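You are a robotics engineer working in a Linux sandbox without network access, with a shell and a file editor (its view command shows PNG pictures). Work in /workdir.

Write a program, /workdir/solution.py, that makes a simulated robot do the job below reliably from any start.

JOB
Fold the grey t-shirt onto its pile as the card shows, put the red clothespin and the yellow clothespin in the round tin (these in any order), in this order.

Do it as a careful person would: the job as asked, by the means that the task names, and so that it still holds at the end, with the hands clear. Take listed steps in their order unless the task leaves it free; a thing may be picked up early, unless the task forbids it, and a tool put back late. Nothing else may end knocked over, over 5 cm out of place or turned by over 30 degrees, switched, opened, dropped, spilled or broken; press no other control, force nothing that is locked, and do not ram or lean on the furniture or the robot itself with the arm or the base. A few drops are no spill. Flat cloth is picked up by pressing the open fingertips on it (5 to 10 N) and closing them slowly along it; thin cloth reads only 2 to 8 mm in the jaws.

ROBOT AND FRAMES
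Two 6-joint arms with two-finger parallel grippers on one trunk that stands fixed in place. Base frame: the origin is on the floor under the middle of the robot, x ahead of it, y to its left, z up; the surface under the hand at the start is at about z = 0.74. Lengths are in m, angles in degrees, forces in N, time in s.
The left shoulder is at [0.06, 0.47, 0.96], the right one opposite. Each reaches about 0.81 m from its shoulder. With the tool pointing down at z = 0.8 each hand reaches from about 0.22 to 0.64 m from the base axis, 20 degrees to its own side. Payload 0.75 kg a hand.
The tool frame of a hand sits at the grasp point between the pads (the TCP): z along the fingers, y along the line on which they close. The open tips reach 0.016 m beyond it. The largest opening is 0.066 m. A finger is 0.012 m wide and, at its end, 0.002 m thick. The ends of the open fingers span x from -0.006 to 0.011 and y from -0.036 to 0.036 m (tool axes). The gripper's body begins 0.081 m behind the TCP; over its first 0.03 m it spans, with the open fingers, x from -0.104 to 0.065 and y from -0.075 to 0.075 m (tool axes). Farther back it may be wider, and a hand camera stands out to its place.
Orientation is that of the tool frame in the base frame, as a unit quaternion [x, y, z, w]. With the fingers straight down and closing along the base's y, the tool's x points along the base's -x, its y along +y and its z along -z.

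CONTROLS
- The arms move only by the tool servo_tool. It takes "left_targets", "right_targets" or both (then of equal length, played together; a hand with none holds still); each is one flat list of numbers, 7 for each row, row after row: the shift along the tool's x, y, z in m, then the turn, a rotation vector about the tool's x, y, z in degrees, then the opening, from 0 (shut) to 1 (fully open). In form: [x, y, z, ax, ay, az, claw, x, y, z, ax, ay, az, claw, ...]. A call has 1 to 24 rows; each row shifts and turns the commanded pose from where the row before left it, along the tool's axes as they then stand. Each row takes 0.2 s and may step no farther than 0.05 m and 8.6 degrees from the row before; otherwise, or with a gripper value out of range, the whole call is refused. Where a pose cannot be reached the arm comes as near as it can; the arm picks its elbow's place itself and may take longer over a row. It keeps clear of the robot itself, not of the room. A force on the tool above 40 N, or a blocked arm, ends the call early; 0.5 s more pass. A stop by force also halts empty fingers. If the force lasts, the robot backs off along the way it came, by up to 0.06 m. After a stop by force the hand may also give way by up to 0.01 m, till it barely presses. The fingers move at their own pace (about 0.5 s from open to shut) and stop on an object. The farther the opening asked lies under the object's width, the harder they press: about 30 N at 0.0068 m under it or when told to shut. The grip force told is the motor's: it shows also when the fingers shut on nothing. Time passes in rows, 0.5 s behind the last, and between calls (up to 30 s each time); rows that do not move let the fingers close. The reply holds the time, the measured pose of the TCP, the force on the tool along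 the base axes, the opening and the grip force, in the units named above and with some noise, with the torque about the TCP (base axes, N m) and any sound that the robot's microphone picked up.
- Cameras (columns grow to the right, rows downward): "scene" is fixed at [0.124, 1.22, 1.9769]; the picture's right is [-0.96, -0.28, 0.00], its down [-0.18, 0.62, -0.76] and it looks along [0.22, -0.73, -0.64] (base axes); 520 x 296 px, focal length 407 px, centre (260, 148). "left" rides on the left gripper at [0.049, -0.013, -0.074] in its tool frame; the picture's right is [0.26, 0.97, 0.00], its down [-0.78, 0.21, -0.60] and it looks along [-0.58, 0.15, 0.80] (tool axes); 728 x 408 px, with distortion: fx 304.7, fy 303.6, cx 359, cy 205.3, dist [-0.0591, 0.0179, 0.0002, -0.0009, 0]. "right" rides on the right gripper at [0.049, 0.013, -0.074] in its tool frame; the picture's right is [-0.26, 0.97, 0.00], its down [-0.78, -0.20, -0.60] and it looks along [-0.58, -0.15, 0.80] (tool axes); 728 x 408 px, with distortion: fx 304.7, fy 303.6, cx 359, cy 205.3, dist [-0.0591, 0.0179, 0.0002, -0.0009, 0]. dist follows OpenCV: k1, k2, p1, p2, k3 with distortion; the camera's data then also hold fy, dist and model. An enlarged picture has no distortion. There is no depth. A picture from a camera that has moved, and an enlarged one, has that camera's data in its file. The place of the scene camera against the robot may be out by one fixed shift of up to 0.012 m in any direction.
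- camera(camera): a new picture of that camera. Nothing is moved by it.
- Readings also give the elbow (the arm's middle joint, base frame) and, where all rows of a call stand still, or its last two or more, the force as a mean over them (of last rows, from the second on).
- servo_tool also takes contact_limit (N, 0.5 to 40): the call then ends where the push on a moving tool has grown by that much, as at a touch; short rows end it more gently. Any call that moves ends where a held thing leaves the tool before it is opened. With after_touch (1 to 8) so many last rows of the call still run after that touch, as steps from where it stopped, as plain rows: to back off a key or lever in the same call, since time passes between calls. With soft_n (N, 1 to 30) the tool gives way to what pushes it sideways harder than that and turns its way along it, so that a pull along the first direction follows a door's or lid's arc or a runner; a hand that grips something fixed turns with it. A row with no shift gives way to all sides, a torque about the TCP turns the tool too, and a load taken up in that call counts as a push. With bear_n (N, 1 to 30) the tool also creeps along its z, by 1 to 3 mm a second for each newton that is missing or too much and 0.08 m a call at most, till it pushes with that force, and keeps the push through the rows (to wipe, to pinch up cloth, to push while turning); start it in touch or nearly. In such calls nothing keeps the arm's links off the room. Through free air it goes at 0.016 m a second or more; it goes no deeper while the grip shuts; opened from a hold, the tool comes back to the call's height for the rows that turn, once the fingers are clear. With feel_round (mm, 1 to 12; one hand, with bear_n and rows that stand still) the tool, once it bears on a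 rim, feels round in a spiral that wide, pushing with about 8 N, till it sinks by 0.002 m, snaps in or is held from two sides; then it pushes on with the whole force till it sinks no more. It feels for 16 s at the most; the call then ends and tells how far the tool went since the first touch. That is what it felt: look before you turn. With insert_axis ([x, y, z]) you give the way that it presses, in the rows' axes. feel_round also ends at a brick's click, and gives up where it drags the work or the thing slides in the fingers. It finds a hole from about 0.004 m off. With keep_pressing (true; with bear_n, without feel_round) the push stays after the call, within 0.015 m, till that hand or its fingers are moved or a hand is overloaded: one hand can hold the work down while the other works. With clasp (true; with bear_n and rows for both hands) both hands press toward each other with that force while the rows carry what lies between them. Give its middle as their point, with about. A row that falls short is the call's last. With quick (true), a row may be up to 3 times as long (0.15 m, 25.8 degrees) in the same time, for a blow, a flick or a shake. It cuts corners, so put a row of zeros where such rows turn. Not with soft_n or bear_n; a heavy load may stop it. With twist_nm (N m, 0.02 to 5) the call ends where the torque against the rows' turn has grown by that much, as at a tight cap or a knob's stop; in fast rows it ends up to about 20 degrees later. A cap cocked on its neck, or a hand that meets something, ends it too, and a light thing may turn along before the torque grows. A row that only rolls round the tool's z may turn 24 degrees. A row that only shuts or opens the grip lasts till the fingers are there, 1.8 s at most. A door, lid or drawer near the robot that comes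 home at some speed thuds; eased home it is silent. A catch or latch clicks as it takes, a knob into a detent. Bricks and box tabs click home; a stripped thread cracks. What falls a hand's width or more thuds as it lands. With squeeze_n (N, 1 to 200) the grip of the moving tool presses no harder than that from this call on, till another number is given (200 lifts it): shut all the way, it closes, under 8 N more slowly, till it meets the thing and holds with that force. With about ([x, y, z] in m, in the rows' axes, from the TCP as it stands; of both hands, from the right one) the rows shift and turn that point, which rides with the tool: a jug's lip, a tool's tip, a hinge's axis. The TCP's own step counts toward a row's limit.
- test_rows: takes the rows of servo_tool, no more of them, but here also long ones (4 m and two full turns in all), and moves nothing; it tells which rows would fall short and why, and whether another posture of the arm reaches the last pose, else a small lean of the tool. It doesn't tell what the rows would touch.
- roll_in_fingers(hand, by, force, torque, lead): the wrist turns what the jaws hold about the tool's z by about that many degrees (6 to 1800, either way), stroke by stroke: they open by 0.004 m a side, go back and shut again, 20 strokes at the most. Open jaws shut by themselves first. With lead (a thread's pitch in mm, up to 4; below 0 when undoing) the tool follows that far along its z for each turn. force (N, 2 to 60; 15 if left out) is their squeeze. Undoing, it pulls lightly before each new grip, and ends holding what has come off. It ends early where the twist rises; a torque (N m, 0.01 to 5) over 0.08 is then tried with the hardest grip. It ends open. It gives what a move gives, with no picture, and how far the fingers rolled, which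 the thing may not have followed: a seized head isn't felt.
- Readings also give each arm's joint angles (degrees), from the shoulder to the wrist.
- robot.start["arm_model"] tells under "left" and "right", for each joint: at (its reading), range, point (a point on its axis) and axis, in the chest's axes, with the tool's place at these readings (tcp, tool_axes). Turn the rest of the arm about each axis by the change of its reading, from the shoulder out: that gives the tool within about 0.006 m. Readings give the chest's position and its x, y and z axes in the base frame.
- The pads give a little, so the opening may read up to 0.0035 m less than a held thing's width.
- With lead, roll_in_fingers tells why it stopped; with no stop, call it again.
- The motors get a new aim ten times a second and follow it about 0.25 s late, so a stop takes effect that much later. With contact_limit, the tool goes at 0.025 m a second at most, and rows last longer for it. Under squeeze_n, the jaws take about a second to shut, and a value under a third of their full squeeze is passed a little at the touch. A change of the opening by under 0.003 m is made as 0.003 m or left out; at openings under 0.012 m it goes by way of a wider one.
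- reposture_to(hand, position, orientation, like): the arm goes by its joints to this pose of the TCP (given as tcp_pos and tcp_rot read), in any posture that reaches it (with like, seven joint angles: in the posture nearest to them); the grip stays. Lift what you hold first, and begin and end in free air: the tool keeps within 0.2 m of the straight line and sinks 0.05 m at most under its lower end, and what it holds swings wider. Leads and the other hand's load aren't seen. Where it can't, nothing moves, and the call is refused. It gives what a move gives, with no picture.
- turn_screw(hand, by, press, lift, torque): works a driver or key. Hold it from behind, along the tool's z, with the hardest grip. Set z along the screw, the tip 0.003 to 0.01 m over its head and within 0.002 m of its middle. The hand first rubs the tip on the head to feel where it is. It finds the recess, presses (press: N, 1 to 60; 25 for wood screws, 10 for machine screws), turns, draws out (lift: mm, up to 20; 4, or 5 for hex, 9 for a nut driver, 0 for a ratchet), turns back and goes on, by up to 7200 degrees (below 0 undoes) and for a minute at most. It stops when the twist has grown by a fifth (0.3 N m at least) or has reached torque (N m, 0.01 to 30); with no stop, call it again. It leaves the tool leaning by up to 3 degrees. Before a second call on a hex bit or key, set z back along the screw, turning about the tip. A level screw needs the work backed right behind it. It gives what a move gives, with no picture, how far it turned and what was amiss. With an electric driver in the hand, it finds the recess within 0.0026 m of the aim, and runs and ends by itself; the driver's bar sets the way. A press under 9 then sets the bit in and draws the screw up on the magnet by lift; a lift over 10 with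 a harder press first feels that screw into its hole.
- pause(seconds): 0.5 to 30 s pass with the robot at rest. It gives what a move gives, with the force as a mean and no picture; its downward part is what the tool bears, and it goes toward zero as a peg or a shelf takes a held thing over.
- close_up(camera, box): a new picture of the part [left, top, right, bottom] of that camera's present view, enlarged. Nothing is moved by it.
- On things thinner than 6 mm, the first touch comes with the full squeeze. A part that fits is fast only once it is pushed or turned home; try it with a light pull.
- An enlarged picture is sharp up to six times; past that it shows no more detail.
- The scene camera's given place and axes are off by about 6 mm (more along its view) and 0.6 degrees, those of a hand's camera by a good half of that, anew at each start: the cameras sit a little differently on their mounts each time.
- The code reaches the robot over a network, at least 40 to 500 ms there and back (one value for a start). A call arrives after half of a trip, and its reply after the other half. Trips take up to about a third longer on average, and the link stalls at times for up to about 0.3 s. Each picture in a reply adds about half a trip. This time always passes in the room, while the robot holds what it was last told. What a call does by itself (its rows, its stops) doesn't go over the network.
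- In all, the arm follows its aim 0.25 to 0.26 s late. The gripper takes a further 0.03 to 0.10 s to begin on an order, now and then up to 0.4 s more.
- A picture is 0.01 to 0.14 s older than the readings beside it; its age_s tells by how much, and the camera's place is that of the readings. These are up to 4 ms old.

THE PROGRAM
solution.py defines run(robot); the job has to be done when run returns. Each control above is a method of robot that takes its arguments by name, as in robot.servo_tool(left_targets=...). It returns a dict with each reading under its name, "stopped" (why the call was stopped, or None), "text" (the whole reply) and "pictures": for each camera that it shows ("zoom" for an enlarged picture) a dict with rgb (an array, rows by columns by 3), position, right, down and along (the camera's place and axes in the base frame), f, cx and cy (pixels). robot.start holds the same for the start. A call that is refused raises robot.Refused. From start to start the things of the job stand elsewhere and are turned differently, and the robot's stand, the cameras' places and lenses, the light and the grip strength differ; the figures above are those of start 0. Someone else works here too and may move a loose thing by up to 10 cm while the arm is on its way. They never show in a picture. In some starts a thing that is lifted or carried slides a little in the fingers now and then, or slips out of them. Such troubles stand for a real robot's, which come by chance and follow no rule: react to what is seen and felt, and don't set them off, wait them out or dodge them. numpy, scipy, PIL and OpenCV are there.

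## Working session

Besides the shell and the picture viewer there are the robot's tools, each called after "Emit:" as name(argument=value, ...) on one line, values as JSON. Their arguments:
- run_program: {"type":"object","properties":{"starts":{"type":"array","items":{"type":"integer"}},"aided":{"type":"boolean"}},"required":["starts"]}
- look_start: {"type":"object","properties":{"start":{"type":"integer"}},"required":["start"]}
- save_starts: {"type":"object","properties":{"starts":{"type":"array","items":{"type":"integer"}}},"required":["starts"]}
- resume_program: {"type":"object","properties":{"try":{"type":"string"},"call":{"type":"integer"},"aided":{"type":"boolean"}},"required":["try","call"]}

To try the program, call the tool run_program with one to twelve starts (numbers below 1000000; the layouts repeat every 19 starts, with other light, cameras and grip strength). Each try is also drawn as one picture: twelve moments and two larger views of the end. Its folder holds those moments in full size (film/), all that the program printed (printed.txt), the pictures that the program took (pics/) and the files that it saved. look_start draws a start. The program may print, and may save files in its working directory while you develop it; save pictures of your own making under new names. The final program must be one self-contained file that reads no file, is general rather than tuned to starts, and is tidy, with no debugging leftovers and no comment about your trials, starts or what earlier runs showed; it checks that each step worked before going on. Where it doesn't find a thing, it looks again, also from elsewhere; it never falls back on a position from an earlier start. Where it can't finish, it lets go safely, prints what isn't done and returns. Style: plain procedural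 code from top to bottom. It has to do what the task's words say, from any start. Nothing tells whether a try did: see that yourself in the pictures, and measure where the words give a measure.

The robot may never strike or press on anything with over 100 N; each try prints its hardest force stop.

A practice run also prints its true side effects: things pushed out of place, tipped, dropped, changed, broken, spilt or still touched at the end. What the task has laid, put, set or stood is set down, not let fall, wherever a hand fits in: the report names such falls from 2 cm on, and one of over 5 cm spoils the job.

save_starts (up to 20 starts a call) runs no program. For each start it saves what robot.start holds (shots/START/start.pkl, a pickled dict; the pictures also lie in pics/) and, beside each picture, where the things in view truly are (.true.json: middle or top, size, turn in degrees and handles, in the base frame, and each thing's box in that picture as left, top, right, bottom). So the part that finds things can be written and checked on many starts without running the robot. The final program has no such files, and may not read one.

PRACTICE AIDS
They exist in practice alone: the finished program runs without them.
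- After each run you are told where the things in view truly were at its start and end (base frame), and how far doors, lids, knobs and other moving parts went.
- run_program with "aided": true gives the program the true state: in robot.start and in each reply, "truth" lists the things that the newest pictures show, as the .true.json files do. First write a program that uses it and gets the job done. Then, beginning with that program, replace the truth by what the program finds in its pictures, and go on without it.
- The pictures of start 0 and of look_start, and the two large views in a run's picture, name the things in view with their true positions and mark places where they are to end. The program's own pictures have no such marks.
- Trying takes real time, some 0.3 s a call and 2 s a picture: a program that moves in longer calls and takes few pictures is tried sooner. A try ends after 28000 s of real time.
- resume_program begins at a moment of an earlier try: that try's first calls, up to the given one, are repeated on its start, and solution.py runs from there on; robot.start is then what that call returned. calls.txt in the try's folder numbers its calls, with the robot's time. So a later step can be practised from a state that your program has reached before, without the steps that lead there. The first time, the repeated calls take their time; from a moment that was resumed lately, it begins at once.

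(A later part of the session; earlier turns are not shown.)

```bash
cd /workdir; cat src/b_see.py
```

```text
# ---------------------------------------------------------------- looking at the table

# Postures of the left arm (the right one mirrors them) for the first look round.
SURVEY = [(-42, 27, 73, 0, 82, 0), (-40, 15, 85, 10, 70, 40), (-40, -1, 66, 24, 112, 39),
          (-36, -24, 74, -24, 112, -29), (-30, 0, 100, -35, 75, -60), (-15, 6, 43, -55, 107, -100),
          (20, -22, 60, -25, 110, -90), (0, -17, 31, 0, 98, -160), (-32, 1, 33, -9, 90, -160),
          (-28, -4, 42, -48, 112, -101)]
OVERVIEW = SURVEY[-1]
ASIDE = (10, *OVERVIEW[1:])
TIN_RADIUS, TIN_RIM = 0.055, TABLE + 0.05
PINS = ("red", "yellow")
SIZE = {"tin": TIN_RADIUS, "red": 0.037, "yellow": 0.037}
GRIPPER = np.array([*itertools.product((-0.11, 0.08), (-0.08, 0.08), (-0.07, -0.2)), (0, 0, 0.016)])
# Charts are top views: rows run along x, columns along y.
CELL = 0.002
CORNER = vec(0.1, -0.9)
GRID = np.stack(np.meshgrid(np.arange(0.1, 0.9, CELL), np.arange(-0.9, 0.64, CELL), indexing="ij"), -1)


def cell_of(xy):
    """Column and row of points, as OpenCV wants them."""
    return np.round((np.asarray(xy)[..., :2] - CORNER) / CELL).astype(np.int32)[..., ::-1]


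def disc(radius):
    size = 2 * int(round(radius / CELL)) + 1
    return cv2.getStructuringElement(cv2.MORPH_ELLIPSE, (size, size))


def grown(mask, margin):
    """The mask widened by a margin, or narrowed by a negative one."""
    change = cv2.dilate if margin > 0 else cv2.erode
    return change(mask.astype(np.uint8), disc(abs(margin))) > 0


def blobs(mask):
    """The connected parts of a mask, largest first."""
    count, labels, stats, _ = cv2.connectedComponentsWithStats(mask.astype(np.uint8))
    return [labels == n for n in sorted(range(1, count), key=lambda n: -stats[n, 4])[:12]]


def area(mask):
    return mask.sum() * CELL * CELL


def filled(mask):
    outlines, _ = cv2.findContours(mask.astype(np.uint8), cv2.RETR_EXTERNAL, cv2.CHAIN_APPROX_NONE)
    return cv2.drawContours(np.zeros(mask.shape, np.uint8), outlines, -1, 1, -1) > 0


def outline(mask):
    outlines, _ = cv2.findContours(mask.astype(np.uint8), cv2.RETR_EXTERNAL, cv2.CHAIN_APPROX_NONE)
    return CORNER + CELL * max(outlines, key=len)[:, 0, ::-1]


def patch(corners):
    return cv2.fillPoly(np.zeros(GRID.shape[:2], np.uint8), [cell_of(corners)], 1) > 0


def spot_of(xy, radius):
    return np.linalg.norm(GRID - xy, axis=2) < radius


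def clearance(mask):
    """For each spot, how far it is from the mask."""
    return CELL * cv2.distanceTransform((~mask).astype(np.uint8), cv2.DIST_L2, 5)


def value_at(image, xy):
    column, row = np.moveaxis(cell_of(xy), -1, 0)
    return image[row.clip(0, image.shape[0] - 1), column.clip(0, image.shape[1] - 1)]


def hidden_by_hand(view, place, z):
    """The part of the level z that the other hand hides from a camera above it."""
    p, R = view["other"]
    corners = p + GRIPPER @ R.T
    if corners[:, 2].max() > place[2] - 0.1:
        return np.zeros(GRID.shape[:2], bool)
    shadow = place + (corners - place) * (place[2] - z) / (place[2] - corners[:, 2:])
    return patch(cv2.convexHull(shadow[:, :2].astype(np.float32))[:, 0])


def tones(rgb, wood):
    """Colours as they compare with the wood's."""
    red, green, blue = np.moveaxis(np.log(rgb / wood), -1, 0)
    return {"light": green, "warm": red - blue, "red": (red - green > 0.45) & (red > -1.4),
            "yellow": (green - blue > 0.42) & (red - green < 0.17) & (green > -1.0)}


def chart(view, z):
    """A view laid onto the level z: its colours against the wood's, what it covers, how steeply."""
    points = np.dstack([GRID, np.full(GRID.shape[:2], z)])
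    pixels, place = pixels_of(view, points)
    rgb = cv2.GaussianBlur(view["picture"]["rgb"].astype(np.float32), (0, 0), 0.6) + 3
    rgb = cv2.remap(rgb, pixels, None, cv2.INTER_LINEAR, borderValue=(3, 3, 3))
    seen = (cv2.remap(view["clear"], pixels, None, cv2.INTER_NEAREST) > 0) & ~hidden_by_hand(view, place, z)
    slant = np.linalg.norm(GRID - place[:2], axis=2) / (place[2] - z)
    if "wood" not in view:
        warm = seen & (rgb[..., 0] > 1.3 * rgb[..., 2]) & (rgb[..., 0] > 90) & S.get("table", GRID[..., 0] > 0.25)
        view["wood"] = np.median(rgb[warm], axis=0) if warm.sum() > 500 else vec(180, 150, 106)
    return {"seen": seen & (slant < 2.2), "slant": slant, "rgb": rgb, **tones(rgb, view["wood"])}


def merged(charts):
    """Each spot as the steepest view of it shows it."""
    best = np.argmin([np.where(c["seen"], c["slant"], 9) for c in charts], axis=0)
    rows, columns = np.indices(best.shape)
    return {key: np.array([c[key] for c in charts])[best, rows, columns] for key in charts[0]}


def is_wood(c):
    return c["seen"] & (c["warm"] > -0.27) & (c["light"] > -1.0) & ~c["yellow"] & ~c["red"]


def views_from(q, hands=HANDS):
    move({h: posture(h, q) for h in hands}, {"rows": 2})
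    return [photograph(h) for h in hands]


def look(hands=HANDS):
    return views_from(OVERVIEW, hands)


def watching(hand, xy, distance):
    """Waypoint from which the hand's camera sees a place on the table as steeply as it can."""
    azimuth = bearing(hand, xy)
    for lean in range(-10, 70, 4):
        R = tool(azimuth + 90, lean, azimuth)
        p = at(xy, TABLE) - R @ (distance * vec(-0.34, 0, 0.94) + vec(0.049, 0, -0.074))
        if reaches(hand, p, R):
            break
    return p, R, 1.0


def look_at(hand, xy, distance):
    p, R, grip = watching(hand, xy, distance)
    move({hand: (p, R, grip)}, {"rows": 2})
    return [photograph(hand)]


def wood_share(views, z):
    """For each spot of the level z, the share of the views in which it shows wood (-1 if unseen)."""
    charts = [chart(view, z) for view in views]
    seen = np.sum([c["seen"] for c in charts], axis=0)
    return np.where(seen > 0, np.sum([is_wood(c) for c in charts], axis=0) / np.maximum(seen, 1), -1)


def find_pin(views, colour):
    """Middle and heading of a clothespin that lies on the table, from the steepest view of it."""
    found, free = [], grown(S["table"], 0.02) & ~grown(S["pile"]["mask"], 0.016)
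    for view in views:
        c = chart(view, TABLE + 0.007)
        for blob in blobs(grown(grown(c[colour] & c["seen"] & free, 0.004), -0.004)):
            points = GRID[blob]
            if len(points) < 50:
                break
            along = np.linalg.svd(points - points.mean(0), full_matrices=False)[2]
            low, high = (points @ along.T).min(0), (points @ along.T).max(0)
            ring = grown(blob, 0.016) & ~grown(blob, 0.008)
            if 0.055 < high[0] - low[0] < 0.09 and high[1] - low[1] < 0.035 and c["seen"][ring].all() \
                    and is_wood(c)[ring].mean() > 0.5:
                found.append((c["slant"][blob].mean(), (low + high) / 2 @ along, heading(along[0])))
    return min(found, key=lambda f: f[0])[1:] if found else None


def find_tin(views):
    """Middle of the tin: at the height of its rim it is a disc of metal with wood all round."""
    share = wood_share(views, TIN_RIM)
    metal, wood = ((share >= 0) & (share < 0.4)).astype(np.float32), (share > 0.4).astype(np.float32)
    steps = np.arange(-36, 37) * CELL
    radius = np.hypot(*np.meshgrid(steps, steps))

    def mean_over(image, inner, outer):
        ring = ((radius >= inner) & (radius <= outer)).astype(np.float32)
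        return cv2.filter2D(image.astype(np.float32), -1, ring / ring.sum())

    score = (mean_over(metal, 0, 0.04) + mean_over(metal, 0.04, TIN_RADIUS - 0.002)
             + mean_over(wood, TIN_RADIUS + 0.002, 0.07)) * (S["table"] & ~S["tall"] & ~S["pile"]["mask"])
    return GRID[score > score.max() - 0.01].mean(0) if score.max() > 2.6 else None


def find_thing(views, name):
    """Middle and heading of the tin or a clothespin, or None."""
    if name in PINS:
        return find_pin(views, name)
    middle = find_tin(views)
    return None if middle is None else (middle, 0.0)


def find_pile(views):
    """Footprint of the pile and the way its collars point; the print lies at the end away from them."""
    share = wood_share(views, TABLE + 0.03)
    c = merged([chart(view, TABLE + 0.035) for view in views])
    solid = (((share >= 0) & (share < 0.35) & (c["light"] < -0.2)) | grown(c["yellow"], 0.004)) & S["table"]
    solid = filled(grown(grown(solid, 0.004), -0.004))
    best = None
    for core in blobs(grown(solid, -0.04)):
        blob = grown(core, 0.056) & solid
        _, size, angle = cv2.minAreaRect(GRID[blob].astype(np.float32))
        mark = blob & c["yellow"]
        square = area(blob) / (size[0] * size[1])
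        if 0.03 < area(blob) < 0.08 and area(mark) > 0.002 and (best is None or square > best[0]):
            middle = GRID[blob].mean(0)
            rough = heading(middle - GRID[mark].mean(0))
            best = square, {"mask": blob, "middle": middle, "collar": toward(rough + wrap(angle - rough, 90))}
    return best[1] if best and best[0] > 0.8 else None


def map_table(views):
    """Note the table's edges and what stands on it for good. Returns False if the pile isn't found."""
    share = wood_share(views, TABLE)
    top = blobs(grown(share > 0.85, -0.012))[0]
    x, y = GRID[..., 0], GRID[..., 1]
    S["near"] = np.percentile(np.where(top, x, 9).min(0)[top.any(0)], 30) - 0.012
    S["left"] = np.percentile(np.where(top, y, -9).max(1)[top.any(1)], 60) + 0.012
    S["right"] = np.percentile(np.where(top, y, 9).min(1)[top.any(1)], 25) - 0.012
    S["table"] = (x > S["near"]) & (y < S["left"]) & (y > S["right"])
    S["pile"] = find_pile(views)
    if S["pile"] is None:
        return False
    c = merged([chart(view, TABLE) for view in views])
    solid = S["table"] & (share >= 0) & (share < 0.3) & ~c["yellow"] & ~c["red"]
    white = grown(grown(solid & (c["light"] > -0.15), 0.008), -0.02)
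    S["tall"] = np.any([grown(blob, 0.02) for blob in blobs(white) if GRID[blob][:, 0].max() > 0.7] + [x > 9], axis=0)
    # The shirt is laid out with the middle of its near edge here and its collar to the left.
    S["spot"] = vec(max(0.285, S["near"] + 0.027), min(0.06, S["left"] - 0.275))
    return True


def find_shirt(views, z=TABLE + 0.004):
    """Mask of the shirt that is being worked on, and of its print; None if it isn't seen."""
    c = merged([chart(view, z) for view in views])
    free = S["table"] & ~S["tall"] & ~grown(S["pile"]["mask"], 0.012)
    for name, (middle, _) in S["things"].items():
        free &= ~spot_of(middle, SIZE[name] + 0.012)
    cloth = c["seen"] & free & (((c["warm"] < -0.27) & (c["light"] < 0.1)) | c["yellow"])
    parts = blobs(grown(grown(filled(grown(grown(cloth, 0.004), -0.004)), -0.006), 0.006))
    if not parts or area(parts[0]) < 0.008:
        return None
    return {"mask": parts[0], "print": grown(parts[0], -0.006) & c["yellow"], "chart": c}


def see_shirt(*hands, thick=False):
    """Look at the shirt with these hands' cameras."""
    for _ in range(3):
        if move({h: posture(h, OVERVIEW) for h in hands}, {"rows": 1}):
            break
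        rise(hands, 0.25)
    return find_shirt([photograph(h) for h in hands], TABLE + (0.016 if thick else 0.004))


# The outline of a flat t-shirt: so far to the right of its middle line, so far up from its hem.
SLEEVE_TIP, HEM_CORNER = (0.272, 0.36), (0.173, 0.0)
TOP_EDGE = [(0.0, 0.457), (0.035, 0.462), (0.057, 0.475), (0.16, 0.431), SLEEVE_TIP, (0.212, 0.27)]
HALF = np.array([*TOP_EDGE, (0.174, 0.282), HEM_CORNER])
PATTERN = np.vstack([HALF, HALF[:0:-1] * (-1, 1)])


def on_pattern(fit, points):
    """Where points of the pattern lie on the table."""
    return fit["hem"] + np.asarray(points) @ np.array([-across(fit["up"]), fit["up"]])


def fit_pattern(shirt, collars, beyond):
    """Match the pattern to the part of the shirt beyond an x, with its collar toward one of the headings.

    Gives the middle of the hem, the way up to the collar, and the mean gap between the outlines.
    """
    valid = shirt["chart"]["seen"] & (GRID[..., 0] > beyond) & (GRID[..., 1] < S["left"] - 0.01)
    weight = (valid * (2 * shirt["mask"] - 1)).astype(np.float32)[::2, 200::2]
    fits = []
    for collar in collars:
        up = toward(collar)
        corners = on_pattern({"hem": -0.23 * up, "up": up}, PATTERN)[:, ::-1] / (2 * CELL) + 75
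        stencil = cv2.fillPoly(np.zeros((151, 151), np.uint8), [np.round(8 * corners).astype(np.int32)], 1, shift=3)
        score = cv2.filter2D(weight, -1, stencil.astype(np.float32), borderType=cv2.BORDER_CONSTANT)
        _, best, _, (column, row) = cv2.minMaxLoc(score)
        fits.append((best, collar, GRID[::2, 200::2][row, column] - 0.23 * up))
    best, collar, hem = max(fits, key=lambda fit: fit[0])
    edge = CELL * max(value_at(valid, outline(shirt["mask"])).sum(), 1)
    return {"hem": hem, "up": toward(collar), "gap": (np.sum(weight > 0) - best) * (2 * CELL) ** 2 / edge, "edge": edge}


def fit_part(shirt, fit, corners):
    """Refine a match for the part of the pattern's outline that runs through these corners."""
    points = np.vstack([np.linspace(a, b, int(length(vec(*b) - a) / 0.005)) for a, b in zip(corners, corners[1:])])
    edge, fit = cKDTree(outline(shirt["mask"])), dict(fit)
    for _ in range(80):
        placed = on_pattern(fit, points)
        placed = placed[placed[:, 1] <= max(S["left"] - 0.012, np.percentile(placed[:, 1], 20))]
        misses, nearest = edge.query(placed)
        weight = 1 / (0.004 + misses)
        a, b = (np.average(p, 0, weight) for p in (placed, edge.data[nearest]))
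        H = (weight[:, None] * (placed - a)).T @ (edge.data[nearest] - b)
        R = spin(2, heading((H[0, 0] + H[1, 1], H[0, 1] - H[1, 0])))[:2, :2]
        fit.update(hem=b + R @ (fit["hem"] - a), up=R @ fit["up"], gap=np.percentile(misses, 90))
    return fit


def survey():
    """Look all round, calibrate arms and cameras, and find everything. Returns what is missing."""
    views = []
    for postures in (SURVEY, SURVEY[-2::-1]):
        views += [view for q in postures for view in views_from(q)]
        calibrate(views[-2 * len(SURVEY):])
        missing = ["pile"]
        if map_table(views):
            found = {name: find_thing(views[4:], name) for name in SIZE}
            S["things"] = {name: place for name, place in found.items() if place is not None}
            heap = find_shirt(views[-4:])
            S["heap"] = heap and heap["mask"]
            missing = [name for name in SIZE if found[name] is None] + ["shirt"] * (heap is None)
        if not missing:
            break
    return missing
```

```bash
cd /workdir; cat src/c_things.py src/d_cloth.py
```

```text
# ---------------------------------------------------------------- the tin and the clothespins

WORK_AREA = np.array([(0.1, -0.31), (0.6, -0.31), (0.72, -0.22), (0.72, 0.16), (0.58, 0.26), (0.1, 0.29)])


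def opening(hand):
    return S["reply"][hand + "_opening"]


def height(hand):
    return fingertips(*where(hand))[2] - TABLE


def span(hand, xy):
    """Level distance from a shoulder."""
    return np.linalg.norm(np.asarray(xy)[..., :2] - SHOULDER[hand][:2], axis=-1)


def tips_at(xy, above, R, grip=None):
    """Waypoint with the fingertips so far above a place on the table."""
    return tcp_for(at(xy, TABLE + above), R), R, grip


def rise(hands, above):
    """Take the hands straight up till the fingertips are at least so high."""
    low = {h: (S["aim"][h][0] + (above - height(h)) * UP, None, None) for h in hands if height(h) < above - 0.02}
    if low:
        move(low)


def stand_back(hand):
    """Bring a hand out of the other one's way."""
    if SIDE[hand] * S["aim"][hand][0][1] < 0.36 or height(hand) < 0.12:
        rise([hand], 0.15)
        move({hand: (vec(0.3, 0.42 * SIDE[hand], 1.05), tool(90), 1.0)})


def obstacles(*ignored):
    blocked = ~S["table"] | S["tall"] | S["pile"]["mask"] | S["heap"]
    for name, (middle, _) in S["things"].items():
        if name not in ignored:
            blocked |= spot_of(middle, SIZE[name])
    return blocked


def look_for(name, hand):
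    """Find a thing afresh: from close by, else from above, else from all round."""
    stand_back(other(hand))
    found = find_thing(look_at(hand, S["things"][name][0], 0.36), name)
    for postures in ([OVERVIEW], SURVEY[2:8]):
        if found is None:
            found = find_thing([view for q in postures for view in views_from(q)], name)
    if found is not None:
        S["things"][name] = found
    return found is not None


def plan_carry(name, goal, steepest=44, askew=12):
    """Hand, place of the grip against the thing's middle, and the tool's axes at both ends; or None.

    The tin is taken by its wall and keeps its heading; a clothespin is taken across its middle.
    """
    start, turn = S["things"][name]
    if name in PINS:
        grips = [(turn + side + off, 0) for side in (90, -90) for off in (0, -askew, askew)]
        swings, above = sorted(range(-180, 180, 15), key=abs), 0.0
    else:
        grips = [(closing, side) for closing in range(0, 360, 12) for side in (1, -1)]
        swings, above = [0], 0.025
    for tilt, lean in itertools.product((0, 8, 14), sorted(range(-28, steepest + 1, 4), key=abs)):
        plans = []
        for hand, (closing, side) in itertools.product(HANDS, grips):
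            R = tipped(tool(closing, lean, closing - 90), tilt, 180)
            offset = side * (TIN_RADIUS - 0.002) * toward(closing)
            first = tips_at(start + offset, above, R)[:2]
            if max(span(hand, start), span(hand, goal)) > 0.75 or not (reaches(hand, *first) and clears_stand(*first)):
                continue
            for swing in swings:
                last = tips_at(goal + offset, above, spin(2, swing) @ R)[:2]
                if reaches(hand, *last) and clears_stand(*last):
                    rolls = joints_for(hand, *first)[5], joints_for(hand, *last)[5]
                    skew = abs(wrap(closing - turn - 90, 180)) if name in PINS else 0
                    cost = max(np.abs(rolls)) + abs(rolls[0] - rolls[1]) + 8 * skew + 200 * span(hand, goal)
                    plans.append((cost, hand, offset, R, last[1]))
                    break
        if plans:
            return min(plans, key=lambda plan: plan[0])[1:]
    return None


def lower_to(hand, xy, above, R, grip, rows=()):
    """Bring the fingertips down to a height over a place, making up for the arm's lag."""
    move({hand: tips_at(xy, above + 0.035, R)}, {hand: tips_at(xy, above + 0.02, R), "step": 0.015})
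    p = tips_at(xy, above, R)[0] + np.clip(lag(hand), -0.012, 0.012)
    return move({hand: (p, R, None), "step": 0.01}, {"rows": 1}, {hand: (None, None, grip)}, *rows)


def carry(name, goal, plan, drop=0.0, over=0.02):
    """Take a thing to a place, so far over the table, and set it down. Returns False if it got lost."""
    hand, offset, first, last = plan
    start = S["things"][name][0]
    above = 0.003 if name in PINS else TIN_RIM - TABLE - 0.022
    move({hand: tips_at(start + offset, 0.13, first, 0.7 if name in PINS else 0.6)})
    held = lower_to(hand, start + offset, above, first, 0.0) and (name not in PINS or opening(hand) > 0.006)
    if held:
        held = move({hand: tips_at(start + offset, above + over, first), "step": 0.02},
                    {hand: tips_at(goal + offset, above + over, last), "step": 0.03})
        held = held and (name not in PINS or opening(hand) > 0.006)
    if held:
        if over > 0.04:
            move({hand: tips_at(goal + offset + lag(hand)[:2], above + drop + 0.03, last), "step": 0.02})
        p = tips_at(goal + offset, above + drop, last)[0] + np.clip(lag(hand), -0.01, 0.01) * vec(1, 1, 0) - 0.004 * UP
        move({hand: (p, last, None), "step": 0.01}, {"rows": 2})
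        S["things"][name] = goal, S["things"][name][1] + heading(last[:2, 1]) - heading(first[:2, 1])
    p, R, _ = S["aim"][hand]
    move({hand: (None, None, 0.42)}, {hand: (p - 0.07 * R[:, 2], R, None), "step": 0.025},
         {hand: (p - 0.07 * R[:, 2] + 0.08 * UP, R, 0.6)})
    return held


def way_to(name, goal, blocked):
    """The next place to take a thing to: the goal itself, or a corner or change of hands on the way."""
    start = S["things"][name][0]
    room = clearance(blocked)
    need = min(SIZE[name] + 0.015, value_at(room, start), value_at(room, goal)) - 0.003
    open_places = (room > SIZE[name] + 0.01) & (GRID[..., 0] > 0.28) & ~spot_of(start, 0.08)
    stops = np.vstack([goal, GRID[::10, ::10][open_places[::10, ::10]]])
    shares = np.linspace(0, 1, 25)[:, None, None]
    detour = np.arange(len(stops)) > 0
    cost = 0.1 * detour
    for end in (start, goal):
        tight = np.maximum(need - value_at(room, end + shares * (stops - end)).min(0), 0)
        stretch = np.min([np.maximum(span(h, stops), span(h, end)) + 0.1 * np.maximum(span(h, stops) - 0.6, 0) * detour
                          for h in HANDS], axis=0)
        cost = cost + np.linalg.norm(stops - end, axis=1) + (50 if name == "tin" else 0.5) * tight
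        cost = cost + 2 * np.maximum(stretch - 0.6, 0) * np.where(detour, 1.5, 1) + 50 * np.maximum(stretch - 0.715, 0)
    return stops[np.argmin(cost)]


def plan_leg_of(name, stop):
    """The place nearest to a stop that a thing can be carried to, and the plan; at a pinch it is taken askew."""
    start = S["things"][name][0]
    for askew in (12, 28, 44) if name in PINS else (0,):
        for end in np.linspace(stop, start, int(length(stop - start) / 0.015) + 3)[:-2]:
            plan = plan_carry(name, end, askew=askew)
            if plan is not None:
                return end, plan
    return stop, None


def nearer_hand(*places):
    return min(HANDS, key=lambda h: max(span(h, xy) for xy in places))


def bring(name, goal, near_enough=0.025):
    """Move a thing over the table to a place, leg by leg, looking at it before and after each."""
    hand = nearer_hand(S["things"][name][0], goal)
    for _ in range(6):
        if not look_for(name, hand):
            return False
        start = S["things"][name][0]
        if length(goal - start) < near_enough:
            return True
        blocked = obstacles(name)
        stop, plan = plan_leg_of(name, way_to(name, goal, blocked))
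        if plan is None:
            return False
        hand = plan[0]
        stand_back(other(hand))
        line = start + np.linspace(0, 1, 25)[:, None] * (stop - start)
        free = name == "tin" or value_at(clearance(blocked & S["table"]), line).min() > 0.04
        carry(name, stop, plan, over=0.02 if free else 0.11)
    return False


def parking_place(name, taken, *ignored):
    """A place for a thing that is well clear of the area that the shirt needs."""
    start, size = S["things"][name][0], SIZE[name]
    places = GRID[::5, ::5][np.all(GRID[::5, ::5] > (0.28, -0.81), axis=2)]
    aside = value_at(clearance(taken), places) - size
    room = value_at(clearance(obstacles(name, *ignored) & S["table"]), places) - size
    edge = value_at(clearance(~S["table"]), places) - size
    stretch = np.min([span(h, places) for h in HANDS], axis=0)
    direct = np.min([np.maximum(span(h, places), span(h, start)) for h in HANDS], axis=0) < 0.715
    score = (np.minimum(aside, 0.05) + 0.25 * np.minimum(aside, 0.1) + 2 * np.minimum(room, 0.03)
             + 4 * np.minimum(edge, 0.01) + 0.02 * direct + 0.015 * (places[:, 1] > 0.1)
             - 0.04 * np.linalg.norm(places - start, axis=1)
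             - 0.3 * np.maximum(stretch - 0.62, 0) - 9 * np.maximum(stretch - 0.71, 0) - (stretch < 0.22))
    return places[np.argmax(score)]


def clear_work_area():
    """Put the clothespins and the tin aside, so that the shirt can be spread."""
    taken = patch(WORK_AREA + (0, S["spot"][1])) | S["pile"]["mask"] | S["tall"]
    home = S["things"]["tin"][0]
    place = parking_place("tin", taken, *PINS)
    corner = way_to("tin", place, obstacles("tin", *PINS))
    lane = cv2.polylines(np.zeros(taken.shape, np.uint8), [cell_of([home, corner, place])], False, 1) > 0
    for pin in sorted(PINS, key=lambda pin: -S["things"][pin][0][1]):
        bring(pin, parking_place(pin, taken | grown(lane, TIN_RADIUS - 0.02) | spot_of(place, TIN_RADIUS), "tin"))
    if look_for("tin", nearer_hand(home)):
        S["tin home"] = S["things"]["tin"][0]
        bring("tin", place, 0.02)


def is_in_tin(pin):
    """Look down into the tin for a clothespin."""
    middle = S["things"]["tin"][0]
    hand = nearer_hand(middle)
    stand_back(other(hand))
    c = chart(look_at(hand, middle, 0.36)[0], TIN_RIM)
    return area(c[pin] & c["seen"] & spot_of(middle, TIN_RADIUS)) > 0.0001


def put_in_tin(pin, onto):
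    """Set a clothespin down in the tin, on a floor so high; it changes hands on the way if need be."""
    for _ in range(5):
        if not look_for(pin, nearer_hand(S["things"][pin][0])):
            return is_in_tin(pin)
        plan = plan_carry(pin, S["things"]["tin"][0], steepest=28)
        if plan is None:
            bring(pin, handover_place(pin))
            continue
        if not look_for("tin", plan[0]) or not look_for(pin, plan[0]):
            continue
        plan = plan_carry(pin, S["things"]["tin"][0], steepest=28)
        if plan and carry(pin, S["things"]["tin"][0], plan, drop=onto, over=0.1) and is_in_tin(pin):
            return True
    return False


def handover_place(pin):
    """A free place for a clothespin from which the hand nearer to the tin can take it upright."""
    hand, start = nearer_hand(S["things"]["tin"][0]), S["things"][pin][0]
    places = GRID[::5, ::5][GRID[::5, ::5, 0] > 0.29]
    room = value_at(clearance(obstacles(pin)), places)
    cost = np.maximum(span(hand, places), span(nearer_hand(start), places)) + 5 * np.maximum(0.08 - room, 0)
    return places[np.argmin(cost + (np.linalg.norm(places - start, axis=1) < 0.04))]
# ---------------------------------------------------------------- handling cloth

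JOINT_STIFFNESS = vec(150, 150, 150, 50, 50, 50)


def pinch_axes(hand, xy, closing, slack):
    """Tool axes for a pinch: the closing line level and near a heading, the tool as upright as can be."""
    choices = []
    outward = xy + 0.008 * toward(bearing(hand, xy))
    for off, flip in itertools.product(sorted(range(-90, 91, 10), key=abs), (0, 180)):
        if choices and abs(off) > slack:
            break
        turn = closing + off + flip
        for lean in sorted(range(-27, 40, 3), key=abs):
            R = tool(turn, lean, turn - 90)
            p = tips_at(outward, 0.0, R)[0]
            if reaches(hand, p, R) and clears_stand(tips_at(xy, -0.01, R)[0], R):
                choices.append((abs(lean) + 30 * abs(off) / max(slack, 1) + 0.12 * abs(joints_for(hand, p, R)[5]), R))
                break
    return min(choices, key=lambda choice: choice[0])[1] if choices else None


def pressing(hand, p, R, force):
    """The change of aim that makes the soft arm press its fingertips straight down."""
    q, step = joints_for(hand, p, R), 0.01
    slope = np.array([fingertips(*pose_of(hand, q + e)) - fingertips(p, R) for e in step * np.eye(6)]) / np.radians(step)
    give = slope.T @ (slope[:, 2] / JOINT_STIFFNESS)
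    return -give / give[2] * np.clip(force * give[2], 0.001 * force, 0.004 * force)


def holds(*hands):
    return all(0.0012 < opening(h) < 0.02 for h in hands)


def try_pinch(grips, width, force, floor):
    axes = {h: pinch_axes(h, *grip) for h, grip in grips.items()}
    if any(R is None for R in axes.values()):
        return

    def level(above):
        return {h: tips_at(grips[h][0], floor + above, axes[h], width) for h in grips}

    way = [level(0.11)] if max(height(h) for h in grips) > floor + 0.07 else []
    if not move(*way, level(0.04), level(0.022)):
        return
    press = {}
    for h in grips:
        p = level(0.0)[h][0]
        press[h] = p + np.clip(lag(h), -0.012, 0.012) + pressing(h, p, axes[h], force)
        S["closing"][h], S["axes"][h] = heading(axes[h][:2, 1]), axes[h]
    lift = dict({h: (level(0.03)[h][0], None, 0.0) for h in grips}, rows=2)
    if not move(dict({h: (press[h] + 0.002 * UP, None, None) for h in grips}, rows=3), {"rows": 1},
                dict({h: (press[h], None, 0.1) for h in grips}, rows=5), {h: (None, None, 0.0) for h in grips}, lift):
        move({h: (None, None, 0.0) for h in grips}, lift)


def pinch(grips, width=0.6, floor=0.0, thickness=0.0):
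    """Press open fingertips on the cloth at {hand: (place, closing heading, slack)}, shut them slowly, lift a little."""
    for more, force in ((0.0, 6.0), (0.15, 8.0)):
        try_pinch(grips, min(width + more, 1.0), force, floor)
        grips = {h: grip for h, grip in grips.items() if not holds(h) or opening(h) < thickness}
        if not grips:
            return True
    return False


def held_at(hand, xy, above, lean=0.0, azimuth=0.0, turn=0.0):
    return tips_at(xy, above, tool(S["closing"][hand] + turn, lean, azimuth))


def mirror_turn(hand, axis):
    """How far a pinch turns when its cloth is folded over a line with this heading."""
    return 2 * wrap(axis - S["closing"][hand] + 90, 180)


def tips_of(hand):
    return fingertips(*where(hand))[:2]


def let_go(*hands):
    """Open the fingers and take them up out of the cloth."""
    out = {h: S["aim"][h][0] - 0.035 * S["aim"][h][1][:, 2] for h in hands}
    move(dict({h: (S["aim"][h][0] + 0.002 * UP, None, 0.4) for h in hands}, rows=2),
         dict({h: (out[h], None, None) for h in hands}, rows=2), {h: (out[h] + 0.09 * UP, None, None) for h in hands})


def put_down():
    """Lay whatever the hands still hold onto the middle of the table, and let go."""
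    hands = [h for h in HANDS if holds(h)]
    if hands and max(height(h) for h in hands) > 0.08:
        if len(hands) == 1:
            rise([other(hands[0])], 0.15)
            move({other(hands[0]): posture(other(hands[0]), ASIDE)})
        move(*[{h: held_at(h, (x, 0.12 * SIDE[h] * (len(hands) - 1)), above) for h in hands}
               for x, above in ((0.45, 0.5), (0.58, 0.35), (0.33, 0.02))])
    let_go(*[h for h in HANDS if opening(h) < 0.02 or height(h) < 0.08])


def just_inside(mask, point, inset=0.022, slack=90):
    """A pinch a little way in from a point of the outline."""
    inward = unit(GRID[mask & spot_of(point, 0.05)].mean(0) - point)
    return point + inset * inward, heading(inward) + 90, slack


def outermost(mask, direction):
    points = outline(mask)
    return points[np.argmax(points @ toward(direction))]


def hands_apart():
    return length(tips_of("left") - tips_of("right"))


def lay(width, depths, middle, shake=False):
    """Hang the shirt taut between both hands and draw it over the table toward the robot, which spreads it.

    It hangs down between the two depths; the middle between the hands is at the given y.
    To shake the collar out, the left hand is first held far lower than the right one.
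    """
    end = S["spot"][0]

    def line(x, above, tilt=0.0, drift=0.0):
        level, upright = width / 2 * toward(tilt)
        return {h: held_at(h, (x, middle + drift + SIDE[h] * level), above - SIDE[h] * upright) for h in HANDS}

    knee = end + 1.35 * depths[0]
    tilt, drift = V["kept"] if shake else (0, 0)
    way = [line(0.45, 0.49, 42, drift), {"rows": 3}] if shake else []
    way += [line(max(knee + 0.02, end + 1.1 * depths[1]), depths[1] + 0.03, tilt, drift), {"rows": 2}]
    return move(*way) and holds(*HANDS) and move(
        line(knee, depths[0], 0.7 * tilt, 0.7 * drift), line(end + 0.04, 0.045), dict(line(end, 0.015), rows=2)) and holds(*HANDS)


def turn_with_cloth():
    """The hands are to turn as the line between them turns across the table."""
    for hand in HANDS:
        S["closing"][hand] += wrap(90 - heading(tips_of("left") - tips_of("right")))
```

```bash
cd /workdir; cat src/e_shirt.py src/g_run.py
```

```text
# ---------------------------------------------------------------- spreading the shirt

# The folded shirt's width at the hem and at the collar: the hem is to lie hidden under the rest.
FOLDED_WIDTH = vec(0.19, 0.208)
# Where the shirt is pinched, in the pattern: a fold uses up a little cloth.
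FOLD_LINE = np.array([(0.122, 0.424), (0.102, 0.018)])
SHOULDER_SPOT, NECK_SPOT = vec(0.185, 0.395), vec(0.095, 0.442)
HEM_EDGE = [(0.05, 0.0), HEM_CORNER, (HEM_CORNER[0], 0.14)]
STRETCH = 0.022
# With the pinched edge at this heading, the collar's band falls open as the shirt hangs.
HANGING_EDGE = -41
# The collar's heading and the left hand's place in the pattern, by the corner that lies farthest.
DIAGONALS = {"hem": (132, (0.14, 0.39)), "other sleeve": (48, (-0.155, 0.385)), "own sleeve": (-39, (-0.12, 0.085))}
# Places and heights by which the left hand drags the hanging shirt out.
DRAG = [((0.38, -0.08), 0.63), ((0.38, -0.08), 0.54), ((0.38, -0.02), 0.47), ((0.39, 0.19), 0.42), ((0.4, 0.31), 0.3)]
V = {}


def take_from_heap(shirt):
    """Draw the heap's leftmost lobe, a sleeve, out of it; the left hand takes it by the shoulder."""
    grip = just_inside(shirt["mask"], outermost(shirt["mask"], 85))
    hand = "left" if span("left", grip[0]) < 0.67 else "right"
    goal = vec(0.375, 0.1 if hand == "right" else min(grip[0][1] + 0.19, S["left"] - 0.08))
    if not pinch({hand: grip}):
        return False
    move({hand: held_at(hand, goal + 0.02 * unit(grip[0] - goal), 0.05)}, {hand: held_at(hand, goal, 0.015)})
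    let_go(hand)
    shirt = see_shirt(*HANDS)
    if shirt is None:
        return False
    points = outline(shirt["mask"])
    tip = points[np.argmin(np.linalg.norm(points - goal - 0.03 * unit(goal - grip[0]), axis=1))]
    points = points[np.abs(np.linalg.norm(points - tip, axis=1) - 0.095) < 0.003]
    if len(points) == 0 or not pinch({"left": just_inside(shirt["mask"], points[np.argmax(points[:, 0])], 0.016, 20)}):
        return False
    S["closing"]["left"] += wrap(HANGING_EDGE - S["closing"]["left"], 180)
    return True


def take_corner(shirt):
    """The left hand takes the farthest corner that it reaches."""
    for direction in range(15, 100, 15):
        grip = just_inside(shirt["mask"], outermost(shirt["mask"], direction))
        if span("left", grip[0]) < 0.68:
            return pinch({"left": grip})
    return take_from_heap(shirt)


def take_tail():
    """Hang the shirt from the left hand and drag it out; the right hand takes the end that trails.

    Gives the length of cloth between the hands, or None.
    """
    for lower in (0.0, 0.1):
        way = [{"left": held_at("left", xy, above - lower), "step": 0.04} for xy, above in DRAG]
        way[0].update(right=posture("right", ASIDE), step=0.046)
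        way[-1].update(right=posture("right", OVERVIEW))
        shirt = move(way[0], {"rows": 3}, *way[1:]) and see_shirt("right")
        if not shirt or not holds("left"):
            return None
        tail = outermost(shirt["mask"], -105)
        if span("right", tail) < 0.66:
            break
    if not pinch({"right": just_inside(shirt["mask"], tail)}):
        return None
    return min(length(fingertips(*where("left")) - at(tail, TABLE)) + 0.01, 0.52)


def far_corner(shirt, tip):
    """Which corner of the shirt lies farthest after a lay by a diagonal, and the match that tells it."""
    fits = {}
    for corner, (collar, held) in DIAGONALS.items():
        fit = fit_pattern(shirt, range(collar - 12, collar + 13, 3), tip[0] - 0.15)
        fits[corner] = dict(fit, gap=fit["gap"] + 0.05 * length(in_pattern(fit, tips_of("left")) - held))
    corner = min(fits, key=lambda corner: fits[corner]["gap"])
    return corner if fits[corner]["gap"] < 0.015 else None, fits[corner]


def open_out(shirt):
    """From a heap, lay the shirt out with its collar to the left.

    Hung by a shoulder it trails the opposite hem corner. Laid by these two it shows the other hem
    corner or the other sleeve. Laid by a shoulder and the hem corner below it, it lies open.
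    """
    if not (take_from_heap if area(shirt["mask"]) < 0.055 else take_corner)(shirt):
        return
    for _ in range(4):
        width = take_tail()
        if width is None or not lay(width, (0.24, 0.31), S["spot"][1] - 0.04):
            return
        let_go("right")
        shirt = see_shirt("right")
        if shirt is None or not holds("left"):
            return
        mask = shirt["mask"]
        tip = outermost(mask, 0)
        corner, fit = far_corner(shirt, tip)
        S["face up"] = corner != "hem" and shows_print(shirt)
        if corner == "hem":
            grips = {"right": just_inside(mask, tip)}
        else:
            let_go("left")
            grips = {"left": just_inside(mask, outermost(mask, 15))}
        if corner in ("other sleeve", "own sleeve"):
            side = vec(np.sign(fit["up"][1]), 1)
            fit = fit_part(shirt, fit, side * TOP_EDGE)
            spots = on_pattern(fit, side * np.linspace(SHOULDER_SPOT, NECK_SPOT, 8))[7 * (corner == "other sleeve"):]
            grips["left"] = spots[np.argmin(np.maximum(span("left", spots), 0.685))], heading(fit["up"]) + 90, 90
        if corner == "other sleeve":
            grips["right"] = just_inside(mask, outermost(mask, -110))
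        if not pinch(grips):
            return
        if "right" in grips:
            lay_by_side(hands_apart(), S["spot"][1], shake=corner == "hem")
            return


def shows_print(shirt):
    return area(shirt["print"]) > 0.0001


def lay_by_side(width, middle, shake=False):
    """Lay the shirt, held at a shoulder and at the hem, with its collar to the left. This turns it over."""
    turn_with_cloth()
    laid = lay(width + STRETCH, (0.27, 0.385), middle, shake)
    if laid:
        S["face up"] = not S["face up"]
        let_go(*HANDS)
    return laid


# ---------------------------------------------------------------- folding

def in_pattern(fit, points):
    return (np.asarray(points) - fit["hem"]) @ np.array([-across(fit["up"]), fit["up"]]).T


def lies_open(shirt, fit):
    """Whether the far side of the shirt lies spread, from the collar to the hem."""
    parts = max(fit_part(shirt, fit, part)["gap"] for part in (TOP_EDGE, HEM_EDGE))
    return fit["edge"] > 0.5 and fit["gap"] < (0.02 if parts < 0.008 else 0.014)


def turn_over(shirt, fit):
    """Lift the shirt by its far fold line and lay it on its other face, with that side folded in."""
    grips = {}
    for hand, edge, point in zip(HANDS, (TOP_EDGE, HEM_EDGE), FOLD_LINE):
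        part = fit_part(shirt, fit, edge)
        grips[hand] = np.minimum(on_pattern(part, point), (1, S["left"] - 0.015)), heading(part["up"]) + 90, 10
    middle = max(S["spot"][1], 0.038) if S["face up"] else S["spot"][1]
    if pinch(grips):
        laid = lay_by_side(min(length(FOLD_LINE[0] - FOLD_LINE[1]), hands_apart() + 0.015), middle)
        S["folds"] = int(laid and not S["face up"])


def near_fold(shirt, fit):
    """Where the near fold runs in the pattern, at hem and collar; None if it isn't straight and in its place."""
    sideways, along = in_pattern(fit, outline(shirt["mask"])).T
    edge = (sideways < 0) & (along > 0.04) & (along < min(0.41, S["left"] - fit["hem"][1] - 0.025))
    if edge.sum() < 100 or fit["gap"] > 0.008:
        return None
    line = np.polyfit(along[edge], sideways[edge], 1)
    ends = np.polyval(line, (0.0, 0.45))
    crooked = np.percentile(np.abs(np.polyval(line, along[edge]) - sideways[edge]), 95)
    return ends if crooked < 0.015 and np.all(np.abs(ends + FOLDED_WIDTH / 2) < (0.028, 0.022)) else None


def fold_far_side(shirt, fit):
    """Take the far sleeve and hem corner and fold them in."""
    # The crease forms a little inside the line that the hands swing about.
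    crease = 0.75 * FOLDED_WIDTH + 0.5 * near_fold(shirt, fit) + 0.012
    line = on_pattern(fit, np.c_[crease, (0.0, 0.45)])
    up = unit(line[1] - line[0])
    inward = across(up)
    grips = {"left": (on_pattern(fit_part(shirt, fit, TOP_EDGE), (0.255, 0.36)), heading(up) - 90, 20),
             "right": (on_pattern(fit_part(shirt, fit, HEM_EDGE), (0.157, 0.018)), heading(inward), 10)}
    if not pinch(grips, width=0.45):
        return
    arms = {h: (line[0] - grips[h][0]) @ inward for h in HANDS}
    way = []
    for angle in range(45, 181, 45):
        c, s = toward(angle)
        way.append({h: tips_at(grips[h][0] + arms[h] * (1 - c) * inward, 0.02 + 0.85 * s * arms[h],
                               spin(2, mirror_turn(h, heading(up)) * angle / 180) @ S["axes"][h]) for h in HANDS})
    way[-1]["left"] = way[-1]["left"][0] + at(-0.01 * inward, 0.04), *way[-1]["left"][1:]
    S["folds"] = 2 if move(*[dict(w, step=0.03) for w in way]) and holds(*HANDS) else 0


def box_of(mask):
    """Middle, the way to the left end, length and width of the rectangle round a mask, and how well it is filled."""
    middle, size, angle = cv2.minAreaRect(outline(mask).astype(np.float32))
    turn = wrap(angle - 90, 90) + 90
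    up = toward(turn)
    return {"middle": np.array(middle, float), "up": up, "length": np.ptp(outline(mask) @ up),
            "width": np.ptp(outline(mask) @ across(up)), "full": area(mask) / (size[0] * size[1])}


def end_of(mask, box, way):
    """The middle of the left (1) or right (-1) end of a folded shirt."""
    line = box["middle"] + way * np.arange(0, 0.3, CELL)[:, None] * box["up"]
    return line[value_at(mask, line)][-1]


def fold_hem(shirt, box):
    """Lift the hem by its corners, which draws the collar within reach, and lay it up to the collar."""
    up, far, hem = box["up"], -across(box["up"]), end_of(shirt["mask"], box, -1)
    points = GRID[shirt["mask"]] - hem
    edges = np.percentile(points[np.abs(points @ up - 0.04) < 0.015] @ far, (1, 99))
    inset = np.clip((edges[1] - edges[0] - 0.156) / 2, 0.011, 0.018)
    near = hem + (edges[0] + inset) * far + 0.016 * up
    grips = {"left": (near + np.clip(span("left", near) - 0.685, 0, 0.03) * up, heading(up) - 32, 30),
             "right": (hem + (edges[1] - inset) * far + 0.015 * up, heading(up), 0)}
    if not pinch(grips):
        return
    top = min(-0.17 - grips["left"][0][1], 0)
    goal = top + 0.235
    way = []
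    for along, above, lean in ((top, 0.1, 30), (top, 0.26, 29), (0.55 * top + 0.45 * goal, 0.17, 28),
                               (0.2 * top + 0.8 * goal, 0.09, 26), (goal, 0.028, 24)):
        way.append({h: held_at(h, grips[h][0] + along * up, above, lean * (h == "left"), -60) for h in HANDS})
    S["folds"] = 3 if move(*[dict(w, step=0.035) for w in way]) and holds(*HANDS) else 0
# ---------------------------------------------------------------- the job

def run(robot):
    begin(robot)
    missing = survey()
    if missing:
        print("Nothing done; not found:", ", ".join(missing))
        return
    clear_work_area()
    if not fold_shirt():
        print("The shirt is not folded onto its pile.")
    put_down()
    S["heap"] = S["pile"]["mask"]
    if "tin home" in S and not bring("tin", S["tin home"]):
        print("The tin is not back in its place.")
    onto = 0.004
    for pin in PINS:
        if put_in_tin(pin, onto):
            del S["things"][pin]
            onto += 0.011
        else:
            print("The", pin, "clothespin is not in the tin.")
    rise(HANDS, 0.2)
```

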